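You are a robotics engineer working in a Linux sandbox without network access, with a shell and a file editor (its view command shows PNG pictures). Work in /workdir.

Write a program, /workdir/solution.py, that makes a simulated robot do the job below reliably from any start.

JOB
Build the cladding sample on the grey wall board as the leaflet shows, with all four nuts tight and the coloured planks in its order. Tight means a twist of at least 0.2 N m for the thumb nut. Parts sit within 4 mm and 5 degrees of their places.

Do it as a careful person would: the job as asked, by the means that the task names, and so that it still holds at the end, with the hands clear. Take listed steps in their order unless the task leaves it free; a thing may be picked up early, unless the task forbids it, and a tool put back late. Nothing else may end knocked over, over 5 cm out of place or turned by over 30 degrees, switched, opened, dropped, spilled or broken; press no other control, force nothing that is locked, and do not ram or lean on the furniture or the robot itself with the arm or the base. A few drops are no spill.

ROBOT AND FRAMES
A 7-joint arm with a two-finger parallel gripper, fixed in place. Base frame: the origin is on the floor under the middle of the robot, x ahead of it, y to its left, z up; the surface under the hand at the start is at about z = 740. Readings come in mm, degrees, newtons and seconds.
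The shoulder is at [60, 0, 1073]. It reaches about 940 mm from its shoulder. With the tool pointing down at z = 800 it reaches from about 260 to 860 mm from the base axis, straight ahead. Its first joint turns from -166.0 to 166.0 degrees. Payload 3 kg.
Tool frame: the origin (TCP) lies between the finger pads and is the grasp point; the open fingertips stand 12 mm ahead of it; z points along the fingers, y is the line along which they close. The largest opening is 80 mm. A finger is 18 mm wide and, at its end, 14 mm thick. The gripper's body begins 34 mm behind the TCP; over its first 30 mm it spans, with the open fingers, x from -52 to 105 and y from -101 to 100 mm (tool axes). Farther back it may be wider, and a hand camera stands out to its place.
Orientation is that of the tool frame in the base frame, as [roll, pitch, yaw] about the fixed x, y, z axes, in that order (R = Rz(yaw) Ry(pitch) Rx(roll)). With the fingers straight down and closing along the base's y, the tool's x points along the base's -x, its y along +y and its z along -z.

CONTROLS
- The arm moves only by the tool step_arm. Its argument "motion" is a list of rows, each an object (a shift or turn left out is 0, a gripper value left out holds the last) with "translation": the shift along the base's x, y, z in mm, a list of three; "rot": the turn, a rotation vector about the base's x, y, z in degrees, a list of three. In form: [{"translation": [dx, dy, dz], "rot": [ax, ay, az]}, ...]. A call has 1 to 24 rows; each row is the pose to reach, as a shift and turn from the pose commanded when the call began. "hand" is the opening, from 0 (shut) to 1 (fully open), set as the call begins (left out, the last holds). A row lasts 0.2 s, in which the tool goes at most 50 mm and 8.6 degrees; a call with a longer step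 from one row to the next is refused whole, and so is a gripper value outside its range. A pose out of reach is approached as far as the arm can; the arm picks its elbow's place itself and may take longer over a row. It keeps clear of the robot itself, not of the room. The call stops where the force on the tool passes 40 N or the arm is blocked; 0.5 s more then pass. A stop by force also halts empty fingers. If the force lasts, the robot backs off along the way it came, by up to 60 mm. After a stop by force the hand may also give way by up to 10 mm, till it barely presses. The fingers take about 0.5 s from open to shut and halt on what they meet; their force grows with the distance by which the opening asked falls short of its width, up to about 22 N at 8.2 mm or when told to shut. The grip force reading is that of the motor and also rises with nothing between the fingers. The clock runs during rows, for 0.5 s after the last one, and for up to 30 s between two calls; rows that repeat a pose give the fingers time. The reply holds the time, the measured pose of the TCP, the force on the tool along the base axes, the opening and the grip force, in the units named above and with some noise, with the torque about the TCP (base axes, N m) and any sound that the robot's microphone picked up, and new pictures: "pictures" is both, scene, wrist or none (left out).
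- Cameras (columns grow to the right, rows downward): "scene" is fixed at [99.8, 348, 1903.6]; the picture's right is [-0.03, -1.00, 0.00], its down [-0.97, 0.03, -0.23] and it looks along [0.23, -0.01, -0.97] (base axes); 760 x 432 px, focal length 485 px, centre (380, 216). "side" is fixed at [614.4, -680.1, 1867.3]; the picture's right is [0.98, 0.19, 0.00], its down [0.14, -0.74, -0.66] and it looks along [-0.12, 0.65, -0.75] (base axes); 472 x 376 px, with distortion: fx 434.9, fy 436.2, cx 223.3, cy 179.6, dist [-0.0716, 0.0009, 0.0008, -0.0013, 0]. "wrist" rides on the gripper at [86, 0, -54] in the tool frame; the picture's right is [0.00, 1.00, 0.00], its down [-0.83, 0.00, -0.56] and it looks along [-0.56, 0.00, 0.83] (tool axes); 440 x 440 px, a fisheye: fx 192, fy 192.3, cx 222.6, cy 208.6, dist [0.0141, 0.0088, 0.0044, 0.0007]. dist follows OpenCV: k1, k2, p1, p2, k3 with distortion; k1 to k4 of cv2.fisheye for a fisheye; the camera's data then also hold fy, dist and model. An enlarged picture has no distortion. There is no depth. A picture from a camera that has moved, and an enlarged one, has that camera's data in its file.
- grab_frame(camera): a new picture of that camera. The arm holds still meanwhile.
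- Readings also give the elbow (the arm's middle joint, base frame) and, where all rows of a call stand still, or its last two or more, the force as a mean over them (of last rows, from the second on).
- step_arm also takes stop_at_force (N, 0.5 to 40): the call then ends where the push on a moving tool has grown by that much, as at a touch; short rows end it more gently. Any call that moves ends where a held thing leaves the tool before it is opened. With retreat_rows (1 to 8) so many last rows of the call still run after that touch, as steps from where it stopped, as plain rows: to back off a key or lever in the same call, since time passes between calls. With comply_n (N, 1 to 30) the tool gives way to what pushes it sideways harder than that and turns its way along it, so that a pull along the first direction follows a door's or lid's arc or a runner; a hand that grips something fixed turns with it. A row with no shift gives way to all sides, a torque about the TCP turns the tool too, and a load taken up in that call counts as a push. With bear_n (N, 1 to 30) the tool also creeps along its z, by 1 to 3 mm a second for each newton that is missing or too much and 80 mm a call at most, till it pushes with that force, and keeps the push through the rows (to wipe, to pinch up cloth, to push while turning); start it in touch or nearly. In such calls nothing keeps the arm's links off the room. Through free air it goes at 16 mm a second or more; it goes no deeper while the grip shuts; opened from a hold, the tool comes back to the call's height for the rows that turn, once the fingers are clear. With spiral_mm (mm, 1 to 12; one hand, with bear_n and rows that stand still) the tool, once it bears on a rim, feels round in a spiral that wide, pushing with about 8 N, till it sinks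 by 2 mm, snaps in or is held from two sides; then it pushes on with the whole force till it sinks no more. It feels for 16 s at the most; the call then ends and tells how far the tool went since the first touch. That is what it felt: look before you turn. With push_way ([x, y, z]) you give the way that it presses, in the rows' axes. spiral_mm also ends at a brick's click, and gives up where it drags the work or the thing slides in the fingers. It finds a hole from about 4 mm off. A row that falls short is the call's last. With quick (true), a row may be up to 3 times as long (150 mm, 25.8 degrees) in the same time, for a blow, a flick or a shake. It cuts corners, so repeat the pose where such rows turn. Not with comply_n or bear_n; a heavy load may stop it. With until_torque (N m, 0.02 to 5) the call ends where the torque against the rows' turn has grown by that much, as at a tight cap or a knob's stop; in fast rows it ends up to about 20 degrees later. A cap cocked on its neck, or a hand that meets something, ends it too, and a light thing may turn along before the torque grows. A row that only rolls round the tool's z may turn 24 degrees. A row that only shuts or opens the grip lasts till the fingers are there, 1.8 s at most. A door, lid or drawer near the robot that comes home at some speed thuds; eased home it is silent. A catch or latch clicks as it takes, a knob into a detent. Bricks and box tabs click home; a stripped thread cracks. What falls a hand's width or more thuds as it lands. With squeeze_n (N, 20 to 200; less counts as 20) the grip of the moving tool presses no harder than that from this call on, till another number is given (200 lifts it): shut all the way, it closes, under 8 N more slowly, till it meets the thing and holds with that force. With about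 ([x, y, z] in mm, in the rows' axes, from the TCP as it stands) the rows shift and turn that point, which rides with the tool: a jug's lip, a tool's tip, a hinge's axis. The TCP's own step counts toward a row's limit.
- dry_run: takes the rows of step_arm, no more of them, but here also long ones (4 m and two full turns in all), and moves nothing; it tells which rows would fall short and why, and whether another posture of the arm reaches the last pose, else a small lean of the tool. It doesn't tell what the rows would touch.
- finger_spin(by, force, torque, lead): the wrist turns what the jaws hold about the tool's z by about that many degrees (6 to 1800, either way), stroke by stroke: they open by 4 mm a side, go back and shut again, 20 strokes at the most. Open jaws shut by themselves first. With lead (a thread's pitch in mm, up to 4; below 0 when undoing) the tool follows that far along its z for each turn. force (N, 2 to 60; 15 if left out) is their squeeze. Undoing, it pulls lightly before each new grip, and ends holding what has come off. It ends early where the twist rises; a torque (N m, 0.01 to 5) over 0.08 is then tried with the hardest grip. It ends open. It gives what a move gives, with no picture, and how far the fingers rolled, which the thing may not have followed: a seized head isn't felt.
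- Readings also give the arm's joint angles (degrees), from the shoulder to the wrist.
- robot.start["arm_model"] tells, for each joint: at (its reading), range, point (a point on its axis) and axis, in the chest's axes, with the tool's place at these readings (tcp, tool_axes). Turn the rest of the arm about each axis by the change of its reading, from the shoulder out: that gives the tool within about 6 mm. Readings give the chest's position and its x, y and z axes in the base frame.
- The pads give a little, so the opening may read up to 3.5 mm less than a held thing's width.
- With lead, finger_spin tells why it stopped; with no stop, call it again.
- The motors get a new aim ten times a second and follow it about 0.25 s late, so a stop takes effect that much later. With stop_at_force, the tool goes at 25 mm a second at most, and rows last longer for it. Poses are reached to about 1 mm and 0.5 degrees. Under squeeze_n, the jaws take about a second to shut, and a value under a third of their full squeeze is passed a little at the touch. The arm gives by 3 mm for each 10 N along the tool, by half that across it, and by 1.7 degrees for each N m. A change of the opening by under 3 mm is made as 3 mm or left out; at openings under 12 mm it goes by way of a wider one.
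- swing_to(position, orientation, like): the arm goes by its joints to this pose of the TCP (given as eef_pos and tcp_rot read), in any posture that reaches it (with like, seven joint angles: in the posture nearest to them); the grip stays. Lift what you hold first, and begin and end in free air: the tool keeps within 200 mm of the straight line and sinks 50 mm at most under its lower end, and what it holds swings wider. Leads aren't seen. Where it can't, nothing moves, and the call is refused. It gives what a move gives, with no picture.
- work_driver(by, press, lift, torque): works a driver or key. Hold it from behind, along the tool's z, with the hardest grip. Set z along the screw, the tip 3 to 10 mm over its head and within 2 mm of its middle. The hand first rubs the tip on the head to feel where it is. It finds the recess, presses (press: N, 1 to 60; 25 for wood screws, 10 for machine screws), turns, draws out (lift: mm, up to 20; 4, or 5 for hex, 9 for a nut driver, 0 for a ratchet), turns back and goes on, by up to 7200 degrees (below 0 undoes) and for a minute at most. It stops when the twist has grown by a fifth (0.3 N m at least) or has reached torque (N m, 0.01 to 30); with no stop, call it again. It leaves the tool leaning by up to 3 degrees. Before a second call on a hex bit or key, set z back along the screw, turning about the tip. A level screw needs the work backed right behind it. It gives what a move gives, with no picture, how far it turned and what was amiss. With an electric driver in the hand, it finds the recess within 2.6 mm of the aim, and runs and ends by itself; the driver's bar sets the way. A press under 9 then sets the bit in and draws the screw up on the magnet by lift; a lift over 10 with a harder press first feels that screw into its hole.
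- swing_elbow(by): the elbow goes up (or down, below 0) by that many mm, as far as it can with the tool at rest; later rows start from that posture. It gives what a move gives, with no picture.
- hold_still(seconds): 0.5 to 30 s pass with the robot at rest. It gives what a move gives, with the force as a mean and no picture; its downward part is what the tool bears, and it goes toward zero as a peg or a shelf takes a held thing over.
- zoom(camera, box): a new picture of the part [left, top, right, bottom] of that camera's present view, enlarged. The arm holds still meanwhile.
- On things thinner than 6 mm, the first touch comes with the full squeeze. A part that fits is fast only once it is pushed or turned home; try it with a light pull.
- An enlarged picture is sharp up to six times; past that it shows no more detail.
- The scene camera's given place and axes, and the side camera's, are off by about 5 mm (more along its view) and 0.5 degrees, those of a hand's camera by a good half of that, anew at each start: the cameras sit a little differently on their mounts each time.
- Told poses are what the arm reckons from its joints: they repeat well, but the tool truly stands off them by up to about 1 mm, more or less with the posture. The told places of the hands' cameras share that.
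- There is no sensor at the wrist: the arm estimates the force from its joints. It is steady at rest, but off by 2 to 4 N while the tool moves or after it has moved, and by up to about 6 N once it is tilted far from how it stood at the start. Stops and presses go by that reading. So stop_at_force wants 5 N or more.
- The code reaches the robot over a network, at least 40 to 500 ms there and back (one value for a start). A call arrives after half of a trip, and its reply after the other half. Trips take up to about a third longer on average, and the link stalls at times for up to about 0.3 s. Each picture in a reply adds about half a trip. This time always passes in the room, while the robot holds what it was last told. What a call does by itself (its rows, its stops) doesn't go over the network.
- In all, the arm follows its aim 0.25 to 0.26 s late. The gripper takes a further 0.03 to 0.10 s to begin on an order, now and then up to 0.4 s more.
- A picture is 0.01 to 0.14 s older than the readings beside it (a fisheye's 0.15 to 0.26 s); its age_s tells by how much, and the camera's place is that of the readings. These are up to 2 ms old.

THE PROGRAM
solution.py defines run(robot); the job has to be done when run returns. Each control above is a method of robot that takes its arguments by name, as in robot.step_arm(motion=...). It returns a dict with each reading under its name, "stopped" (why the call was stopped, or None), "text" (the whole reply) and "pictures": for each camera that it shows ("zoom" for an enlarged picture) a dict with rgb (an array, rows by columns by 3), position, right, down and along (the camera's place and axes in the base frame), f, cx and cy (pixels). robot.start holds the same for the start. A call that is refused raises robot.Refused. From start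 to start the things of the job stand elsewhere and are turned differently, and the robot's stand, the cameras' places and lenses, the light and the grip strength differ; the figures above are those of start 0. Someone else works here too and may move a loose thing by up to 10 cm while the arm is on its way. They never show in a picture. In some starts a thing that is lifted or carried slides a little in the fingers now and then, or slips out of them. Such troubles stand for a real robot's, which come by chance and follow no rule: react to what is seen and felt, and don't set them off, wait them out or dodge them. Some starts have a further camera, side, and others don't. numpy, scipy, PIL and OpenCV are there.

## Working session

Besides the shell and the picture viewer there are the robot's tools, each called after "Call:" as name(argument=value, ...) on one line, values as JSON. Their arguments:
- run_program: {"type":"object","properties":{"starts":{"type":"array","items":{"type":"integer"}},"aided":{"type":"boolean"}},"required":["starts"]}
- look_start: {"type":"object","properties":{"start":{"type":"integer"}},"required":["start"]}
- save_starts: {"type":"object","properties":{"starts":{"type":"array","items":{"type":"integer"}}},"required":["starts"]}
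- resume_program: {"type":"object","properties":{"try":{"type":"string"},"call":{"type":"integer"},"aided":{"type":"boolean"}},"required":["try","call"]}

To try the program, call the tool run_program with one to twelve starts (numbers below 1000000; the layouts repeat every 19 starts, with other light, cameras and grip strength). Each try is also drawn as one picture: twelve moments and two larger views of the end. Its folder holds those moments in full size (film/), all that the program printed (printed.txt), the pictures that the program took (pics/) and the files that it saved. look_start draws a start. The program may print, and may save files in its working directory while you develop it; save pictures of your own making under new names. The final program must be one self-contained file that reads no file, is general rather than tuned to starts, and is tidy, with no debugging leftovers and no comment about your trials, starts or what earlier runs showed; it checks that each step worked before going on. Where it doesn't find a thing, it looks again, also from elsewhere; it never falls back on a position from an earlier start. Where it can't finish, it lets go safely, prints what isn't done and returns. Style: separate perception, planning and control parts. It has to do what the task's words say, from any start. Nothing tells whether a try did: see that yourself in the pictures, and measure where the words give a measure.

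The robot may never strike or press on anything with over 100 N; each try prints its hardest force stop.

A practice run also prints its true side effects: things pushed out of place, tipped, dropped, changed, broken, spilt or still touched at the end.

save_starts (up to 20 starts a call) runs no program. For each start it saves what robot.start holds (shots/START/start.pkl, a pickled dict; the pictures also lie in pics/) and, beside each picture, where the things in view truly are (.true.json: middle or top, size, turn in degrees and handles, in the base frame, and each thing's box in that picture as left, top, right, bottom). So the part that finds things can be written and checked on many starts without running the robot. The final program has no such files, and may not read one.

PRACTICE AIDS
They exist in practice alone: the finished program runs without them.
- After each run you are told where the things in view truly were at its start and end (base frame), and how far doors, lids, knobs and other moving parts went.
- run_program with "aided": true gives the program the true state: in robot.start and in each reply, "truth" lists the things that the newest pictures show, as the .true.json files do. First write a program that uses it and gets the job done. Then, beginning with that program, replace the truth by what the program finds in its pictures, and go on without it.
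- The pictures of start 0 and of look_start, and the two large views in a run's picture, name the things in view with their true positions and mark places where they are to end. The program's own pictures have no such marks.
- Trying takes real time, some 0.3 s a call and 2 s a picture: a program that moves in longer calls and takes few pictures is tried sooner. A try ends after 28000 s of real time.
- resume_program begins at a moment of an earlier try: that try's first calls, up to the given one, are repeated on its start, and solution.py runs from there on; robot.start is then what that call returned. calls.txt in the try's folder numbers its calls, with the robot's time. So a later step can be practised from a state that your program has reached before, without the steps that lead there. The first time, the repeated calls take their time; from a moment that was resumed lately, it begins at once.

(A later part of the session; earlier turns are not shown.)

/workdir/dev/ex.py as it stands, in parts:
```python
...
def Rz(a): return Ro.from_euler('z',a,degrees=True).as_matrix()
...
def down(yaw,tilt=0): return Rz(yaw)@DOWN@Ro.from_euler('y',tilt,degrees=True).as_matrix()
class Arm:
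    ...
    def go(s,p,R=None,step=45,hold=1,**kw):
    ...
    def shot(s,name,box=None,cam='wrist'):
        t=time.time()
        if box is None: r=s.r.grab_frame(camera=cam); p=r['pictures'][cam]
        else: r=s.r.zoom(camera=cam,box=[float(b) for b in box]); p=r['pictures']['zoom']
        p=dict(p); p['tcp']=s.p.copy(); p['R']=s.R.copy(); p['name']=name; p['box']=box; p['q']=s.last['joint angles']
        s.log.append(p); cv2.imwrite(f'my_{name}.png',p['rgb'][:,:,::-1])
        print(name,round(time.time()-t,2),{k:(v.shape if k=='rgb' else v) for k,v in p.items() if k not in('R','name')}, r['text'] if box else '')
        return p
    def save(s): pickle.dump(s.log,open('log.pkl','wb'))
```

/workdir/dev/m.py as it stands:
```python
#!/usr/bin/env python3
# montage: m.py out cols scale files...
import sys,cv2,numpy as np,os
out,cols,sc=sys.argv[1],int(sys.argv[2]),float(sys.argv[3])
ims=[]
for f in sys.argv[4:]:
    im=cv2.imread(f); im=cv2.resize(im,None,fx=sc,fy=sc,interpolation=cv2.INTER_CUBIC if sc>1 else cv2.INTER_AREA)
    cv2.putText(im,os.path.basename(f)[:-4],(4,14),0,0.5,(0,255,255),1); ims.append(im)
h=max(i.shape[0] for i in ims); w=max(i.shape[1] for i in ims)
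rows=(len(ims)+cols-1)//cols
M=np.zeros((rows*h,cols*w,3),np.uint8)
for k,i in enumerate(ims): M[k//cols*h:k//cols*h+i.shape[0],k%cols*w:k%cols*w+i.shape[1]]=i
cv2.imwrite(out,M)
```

View /workdir/pics/a.png

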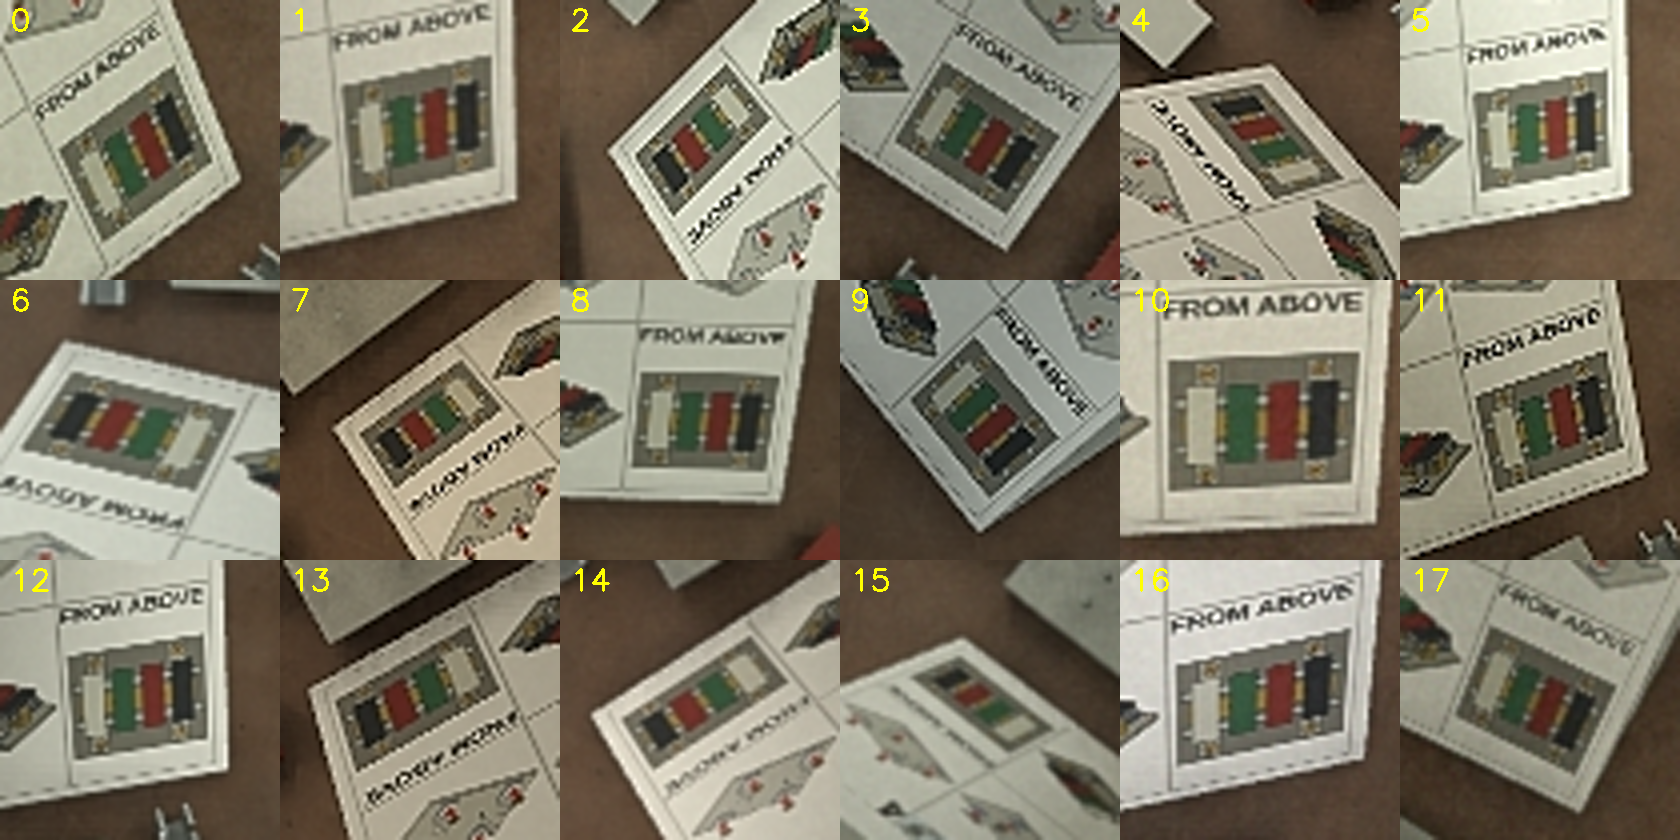

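Call:
look_start(start=14)

```text
time: 0.0
eef_pos: [339.4, 445.0, 1059.1]
tcp_rot: [180.0, 0.0, 180.0]
contact_force: [0.0, 0.0, 0.0]
torque: [0.0, 0.0, 0.0]
gripper_width: 80.0
gripper_force: 0.0
joint angles: [57.8, -3.0, 0.1, 124.0, 0.0, 59.0, 57.8]
elbow: [94.8, 56.0, 1393.0]
chest position: [-0.0, -0.0, 1073.1]
chest axes: [[1.0, 0.0, 0.0], [0.0, 1.0, 0.0], [0.0, 0.0, 1.0]]
pictures: runs/005_start14/pics/000_scene.png, runs/005_start14/pics/000_wrist.png, runs/005_start14/pics/000_side.png
```

View /workdir/runs/005_start14/pics/000_scene.png

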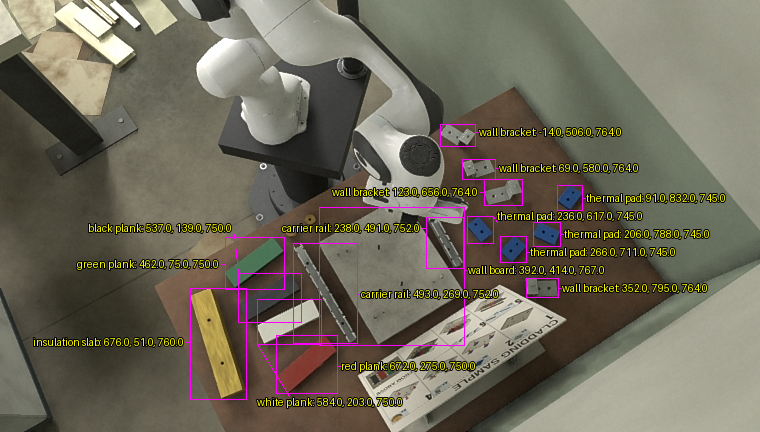

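```bash
cd /workdir; dev/m.py pics/a.png 2 1 shots/18/pics/000_scene.png shots/18/pics/000_side.png shots/9/pics/000_side.png shots/14/pics/000_side.png shots/16/pics/000_side.png shots/6/pics/000_side.png
```

```text
(no output)
```

View /workdir/pics/a.png

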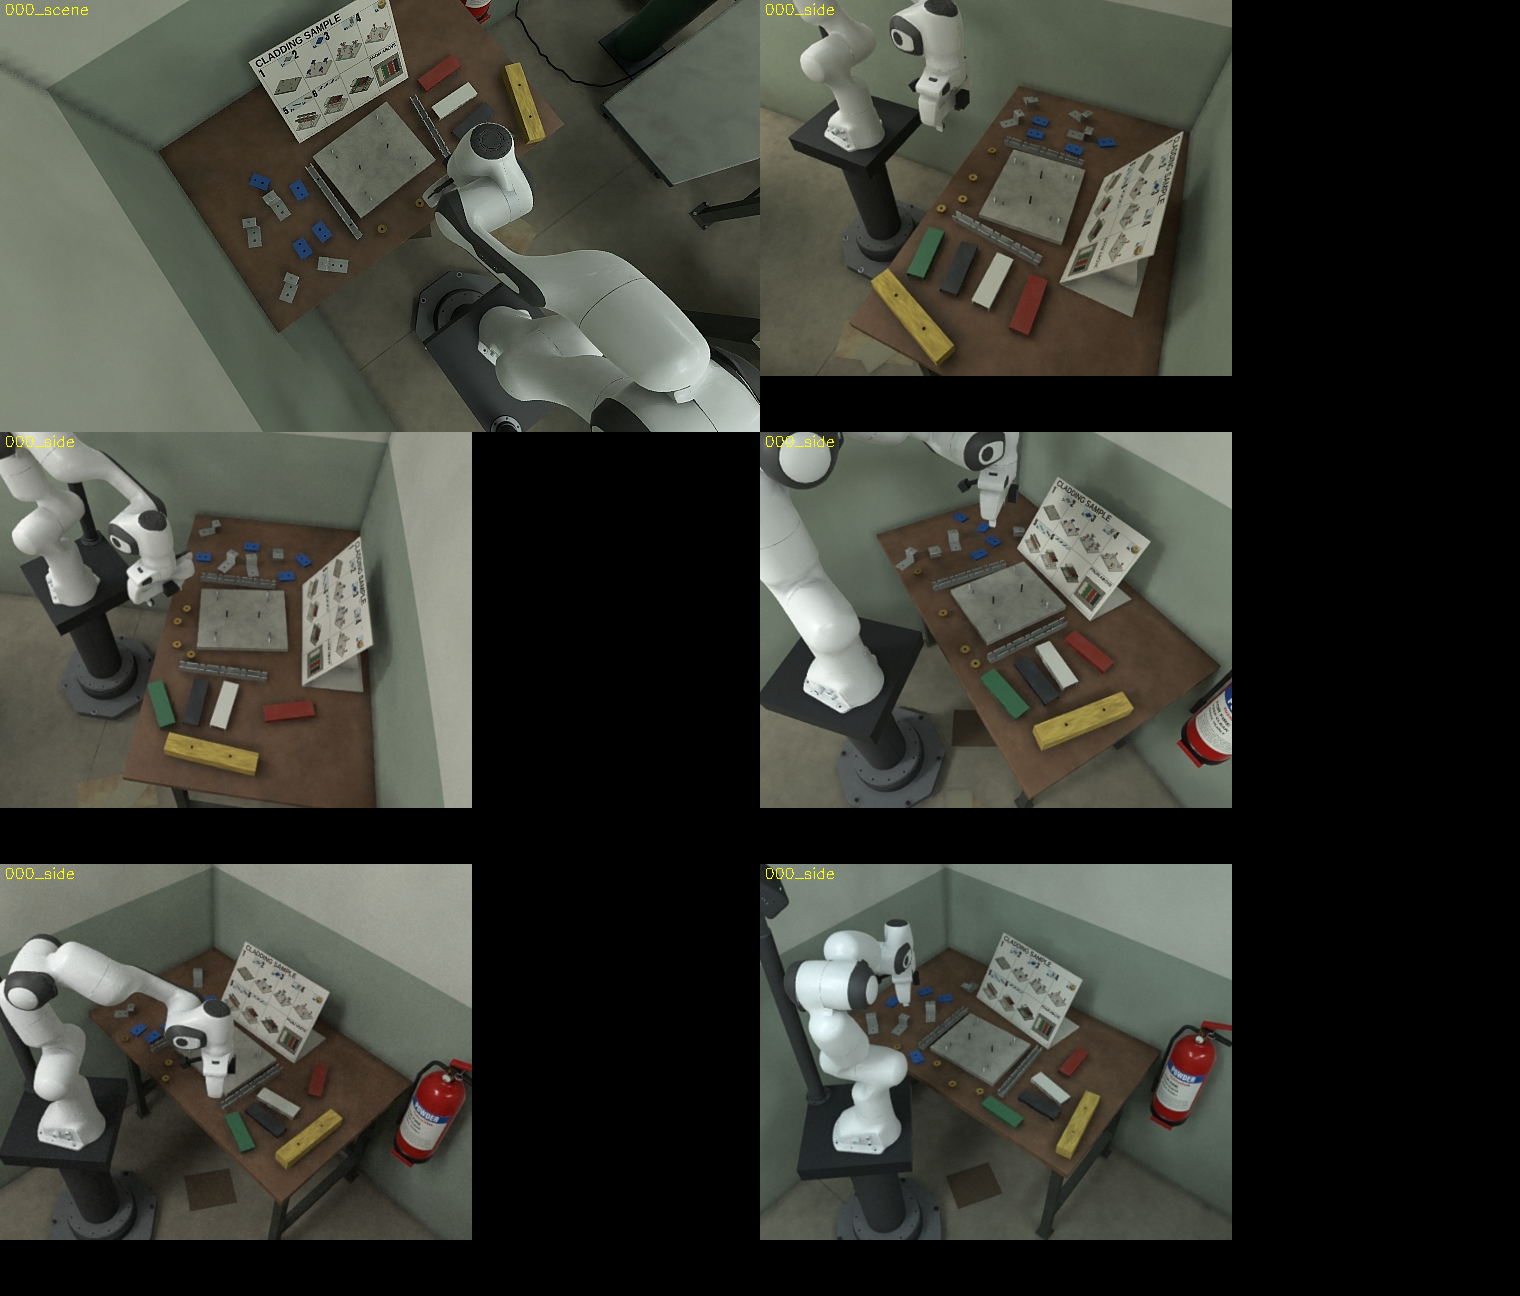

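```bash
cd /workdir; cat >> dev/ex.py <<'EOF'

def project(p,X):
    X=np.atleast_2d(X)-p['position']; x,y,z=X@p['right'],X@p['down'],X@p['along']
    if p.get('model')=='fisheye':
        r=np.hypot(x,y); t=np.arctan2(r,z); k=p['dist']
        s=t*(1+k[0]*t**2+k[1]*t**4+k[2]*t**6+k[3]*t**8)/np.maximum(r,1e-9)
        return np.c_[p['cx']+p['f']*x*s,p['cy']+p['fy']*y*s]
    return np.c_[p['cx']+p['f']*x/z,p['cy']+p['f']*y/z]
def wristcam(a):
    s=a.r.start; w=s['pictures']['wrist']; R0=Ro.from_euler('xyz',s['tcp_rot'],degrees=True).as_matrix()
    p={k:v for k,v in w.items() if k!='rgb'}; M=a.R@R0.T
    p['position']=a.p+M@(w['position']-np.array(s['eef_pos']))
    for k in('right','down','along'): p[k]=M@w[k]
    return p
def zoom_on(a,name,X,rad):
    p=wristcam(a); c=project(p,X)[0]; h=max(37,192*rad/np.linalg.norm(X-p['position']))
    return a.shot(name,np.clip([c[0]-h,c[1]-h,c[0]+h,c[1]+h],0,440).round())
def view(a,name,X,yaw,ahead,ztcp,rad,tilt=0):
    """camera 'ahead' mm behind X"""
    X=np.array(X,float); R=down(yaw,tilt)
    cam=X-Rz(yaw)@[ahead,0,0]; p=cam-R@[86,0,-54]; p[2]=ztcp
    a.go(p,R,hold=3); return zoom_on(a,name,X,rad)
EOF
cat > solution.py <<'EOF'
import sys; sys.path.insert(0,'/workdir/dev')
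from ex import *
def run(robot):
    a=Arm(robot)
    B=np.array([517,349,740.]); Rb=Rz(-45)
    a.go(B+Rb@[0,-60,260],down(45))
    k=0
    for yaw,off in ((45,[0,-20]),(135,[-50,-30]),(225,[0,-80]),(135,[-50,-30]),(45,[60,-60]),(-45,[50,-30])):
        a.go(B+Rb@[off[0],off[1],200],down(yaw),hold=3); a.shot(f'cal{k}'); zoom_on(a,f'calz{k}',B+[0,0,12],150); k+=1
    a.go(B+Rb@[0,-60,160],down(45))
    for nm,X,rad,yaws in (('stud',B+Rb@[-90,-85,25],35,(45,135)),('stud2',B+Rb@[90,-85,25],35,(45,-45)),('bpin',B+Rb@[-55,0,35],35,(45,135)),
          ('pad',[280,497,748],45,(55,145)),('brk',[295,613,765],60,(42,132,222)),('nut',[365,530,748],30,(45,)),
          ('railm',[338,451,752],50,(134,44)),('raile',[338-.72*110,451-.69*110,752],50,(134,44)),
          ('raile2',[624-.73*110,199-.68*110,752],50,(-47,43)),
          ('plank',[714,130,750],90,(56,-34)),('planke',[714-.83*60,130+.56*60,750],40,(56,-34)),('slab',[814,-11,770],140,(-47,)),('slabe',[814-.73*80,-11-.68*80,770],70,(-47,43))):
        for yaw in yaws:
            for ahead in (20,130):
                X=np.array(X,float)
                if ahead==20 and nm.startswith('slab') and yaw!=43: ahead=70
                view(a,f'{nm}_{yaw}_{ahead}',X,yaw,ahead,825,rad)
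    a.save()
EOF
```

```text
(no output)
```

Call:
run_program(starts=[16])

```text
start 16: the program crashed; ended at 4 s after 4 calls; force stops 0; side effects: none; picture: runs/006_start16/film.png
truly, at the start (base frame, mm): wall board middle [517.0, 349.0, 767.0], turned -45.0 degrees; thermal pad middle [227.0, 428.0, 745.0], turned -43.0 degrees; wall bracket middle [88.0, 558.0, 764.0], turned 94.0 degrees; thermal pad middle [164.0, 464.0, 745.0], turned 148.0 degrees; wall bracket middle [295.0, 613.0, 764.0], turned -48.0 degrees; thermal pad middle [280.0, 497.0, 745.0], turned -35.0 degrees; wall bracket middle [190.0, 696.0, 764.0], turned -4.0 degrees; thermal pad middle [434.0, 656.0, 745.0], turned 109.0 degrees; wall bracket middle [371.0, 788.0, 764.0], turned -174.0 degrees; insulation slab middle [814.0, -11.0, 760.0], turned 43.0 degrees; carrier rail middle [338.0, 451.0, 752.0], turned 44.0 degrees; carrier rail middle [624.0, 199.0, 752.0], turned 43.0 degrees; white plank middle [714.0, 130.0, 750.0], turned -34.0 degrees; green plank middle [584.0, 4.0, 750.0], turned -65.0 degrees; red plank middle [861.0, 240.0, 750.0], turned -105.0 degrees; black plank middle [671.0, 59.0, 750.0], turned -42.0 degrees
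truly, at the end (base frame, mm): wall board middle [517.0, 349.0, 767.0], turned -45.0 degrees; thermal pad middle [227.0, 428.0, 745.0], turned -43.0 degrees; wall bracket middle [88.0, 558.0, 764.0], turned 94.0 degrees; thermal pad middle [164.0, 464.0, 745.0], turned 148.0 degrees; wall bracket middle [295.0, 613.0, 764.0], turned -48.0 degrees; thermal pad middle [280.0, 497.0, 745.0], turned -35.0 degrees; wall bracket middle [190.0, 696.0, 764.0], turned -4.0 degrees; thermal pad middle [434.0, 656.0, 745.0], turned 109.0 degrees; wall bracket middle [371.0, 788.0, 764.0], turned -174.0 degrees; insulation slab middle [814.0, -11.0, 760.0], turned 43.0 degrees; carrier rail middle [338.0, 451.0, 752.0], turned 44.0 degrees; carrier rail middle [624.0, 199.0, 752.0], turned 43.0 degrees; white plank middle [714.0, 130.0, 750.0], turned -34.0 degrees; green plank middle [584.0, 4.0, 750.0], turned -65.0 degrees; red plank middle [861.0, 240.0, 750.0], turned -105.0 degrees; black plank middle [671.0, 59.0, 750.0], turned -42.0 degrees
cal0 1.07 {'position': array([441.8, 275.3, 994.4]), 'right': array([-7.054e-01,  7.088e-01,  6.000e-04]), 'down': array([0.5867, 0.5833, 0.5617]), 'along': array([ 0.3979,  0.3965, -0.8273]), 'f': 192.0, 'cx': 222.6, 'cy': 208.6, 'fy': 192.3, 'dist': array([0.0141, 0.0088, 0.0044, 0.0007]), 'model': 'fisheye', 'age_s': 0.228, 'rgb': (440, 440, 3), 'tcp': array([502.5, 334.9, 940. ]), 'box': None, 'q': [20.6, 11.6, 16.7, 125.1, -4.8, 43.9, -4.5]} 
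Traceback (most recent call last):
  File "solution.py", line 9, in run
    a.go(B+Rb@[off[0],off[1],200],down(yaw),hold=3); a.shot(f'cal{k}'); zoom_on(a,f'calz{k}',B+[0,0,12],150); k+=1
                                                                        ~~~~~~~^^^^^^^^^^^^^^^^^^^^^^^^^^^^^
  File "/workdir/dev/ex.py", line 49, in zoom_on
    return a.shot(name,np.clip([c[0]-h,c[1]-h,c[0]+h,c[1]+h],0,440).round())
           ~~~~~~^^^^^^^^^^^^^^^^^^^^^^^^^^^^^^^^^^^^^^^^^^^^^^^^^^^^^^^^^^^
  File "/workdir/dev/ex.py", line 30, in shot
    print(name,round(time.time()-t,2),{k:(v.shape if k=='rgb' else v) for k,v in p.items() if k not in('R','name')}, r['text'] if box else '')
                                                                                                                                  ^^^
ValueError: The truth value of an array with more than one element is ambiguous. Use a.any() or a.all()
```

```bash
cd /workdir; python3 - <<'EOF'
s=open('dev/ex.py').read()
i=s.index("        print(name,round(time"); j=s.index("\n",i)
s=s[:i]+"        pass"+s[j:]
open('dev/ex.py','w').write(s)
EOF
```

```text
(no output)
```

Call:
run_program(starts=[16])

```text
start 16: the program ran to its end; ended at 161 s after 121 calls; force stops 0; side effects: none; picture: runs/007_start16/film.png
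truly, at the start (base frame, mm): wall board middle [517.0, 349.0, 767.0], turned -45.0 degrees; thermal pad middle [227.0, 428.0, 745.0], turned -43.0 degrees; wall bracket middle [88.0, 558.0, 764.0], turned 94.0 degrees; thermal pad middle [164.0, 464.0, 745.0], turned 148.0 degrees; wall bracket middle [295.0, 613.0, 764.0], turned -48.0 degrees; thermal pad middle [280.0, 497.0, 745.0], turned -35.0 degrees; wall bracket middle [190.0, 696.0, 764.0], turned -4.0 degrees; thermal pad middle [434.0, 656.0, 745.0], turned 109.0 degrees; wall bracket middle [371.0, 788.0, 764.0], turned -174.0 degrees; insulation slab middle [814.0, -11.0, 760.0], turned 43.0 degrees; carrier rail middle [338.0, 451.0, 752.0], turned 44.0 degrees; carrier rail middle [624.0, 199.0, 752.0], turned 43.0 degrees; white plank middle [714.0, 130.0, 750.0], turned -34.0 degrees; green plank middle [584.0, 4.0, 750.0], turned -65.0 degrees; red plank middle [861.0, 240.0, 750.0], turned -105.0 degrees; black plank middle [671.0, 59.0, 750.0], turned -42.0 degrees
truly, at the end (base frame, mm): wall board middle [517.0, 349.0, 767.0], turned -45.0 degrees; thermal pad middle [227.0, 428.0, 745.0], turned -43.0 degrees; wall bracket middle [88.0, 558.0, 764.0], turned 94.0 degrees; thermal pad middle [164.0, 464.0, 745.0], turned 148.0 degrees; wall bracket middle [295.0, 613.0, 764.0], turned -48.0 degrees; thermal pad middle [280.0, 497.0, 745.0], turned -35.0 degrees; wall bracket middle [190.0, 696.0, 764.0], turned -4.0 degrees; thermal pad middle [434.0, 656.0, 745.0], turned 109.0 degrees; wall bracket middle [371.0, 788.0, 764.0], turned -174.0 degrees; insulation slab middle [814.0, -11.0, 760.0], turned 43.0 degrees; carrier rail middle [338.0, 451.0, 752.0], turned 44.0 degrees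; carrier rail middle [624.0, 199.0, 752.0], turned 43.0 degrees; white plank middle [714.0, 130.0, 750.0], turned -34.0 degrees; green plank middle [584.0, 4.0, 750.0], turned -65.0 degrees; red plank middle [861.0, 240.0, 750.0], turned -105.0 degrees; black plank middle [671.0, 59.0, 750.0], turned -42.0 degrees
```

```bash
cd /workdir; R=runs/007_start16; dev/m.py pics/a.png 4 1 $R/my_pad* $R/my_brk* $R/my_nut*; dev/m.py pics/b.png 4 1 $R/my_rail*;  dev/m.py pics/c.png 4 1 $R/my_plank* $R/my_slab*; dev/m.py pics/d.png 4 1 $R/my_stud* $R/my_bpin*
```

```text
(no output)
```

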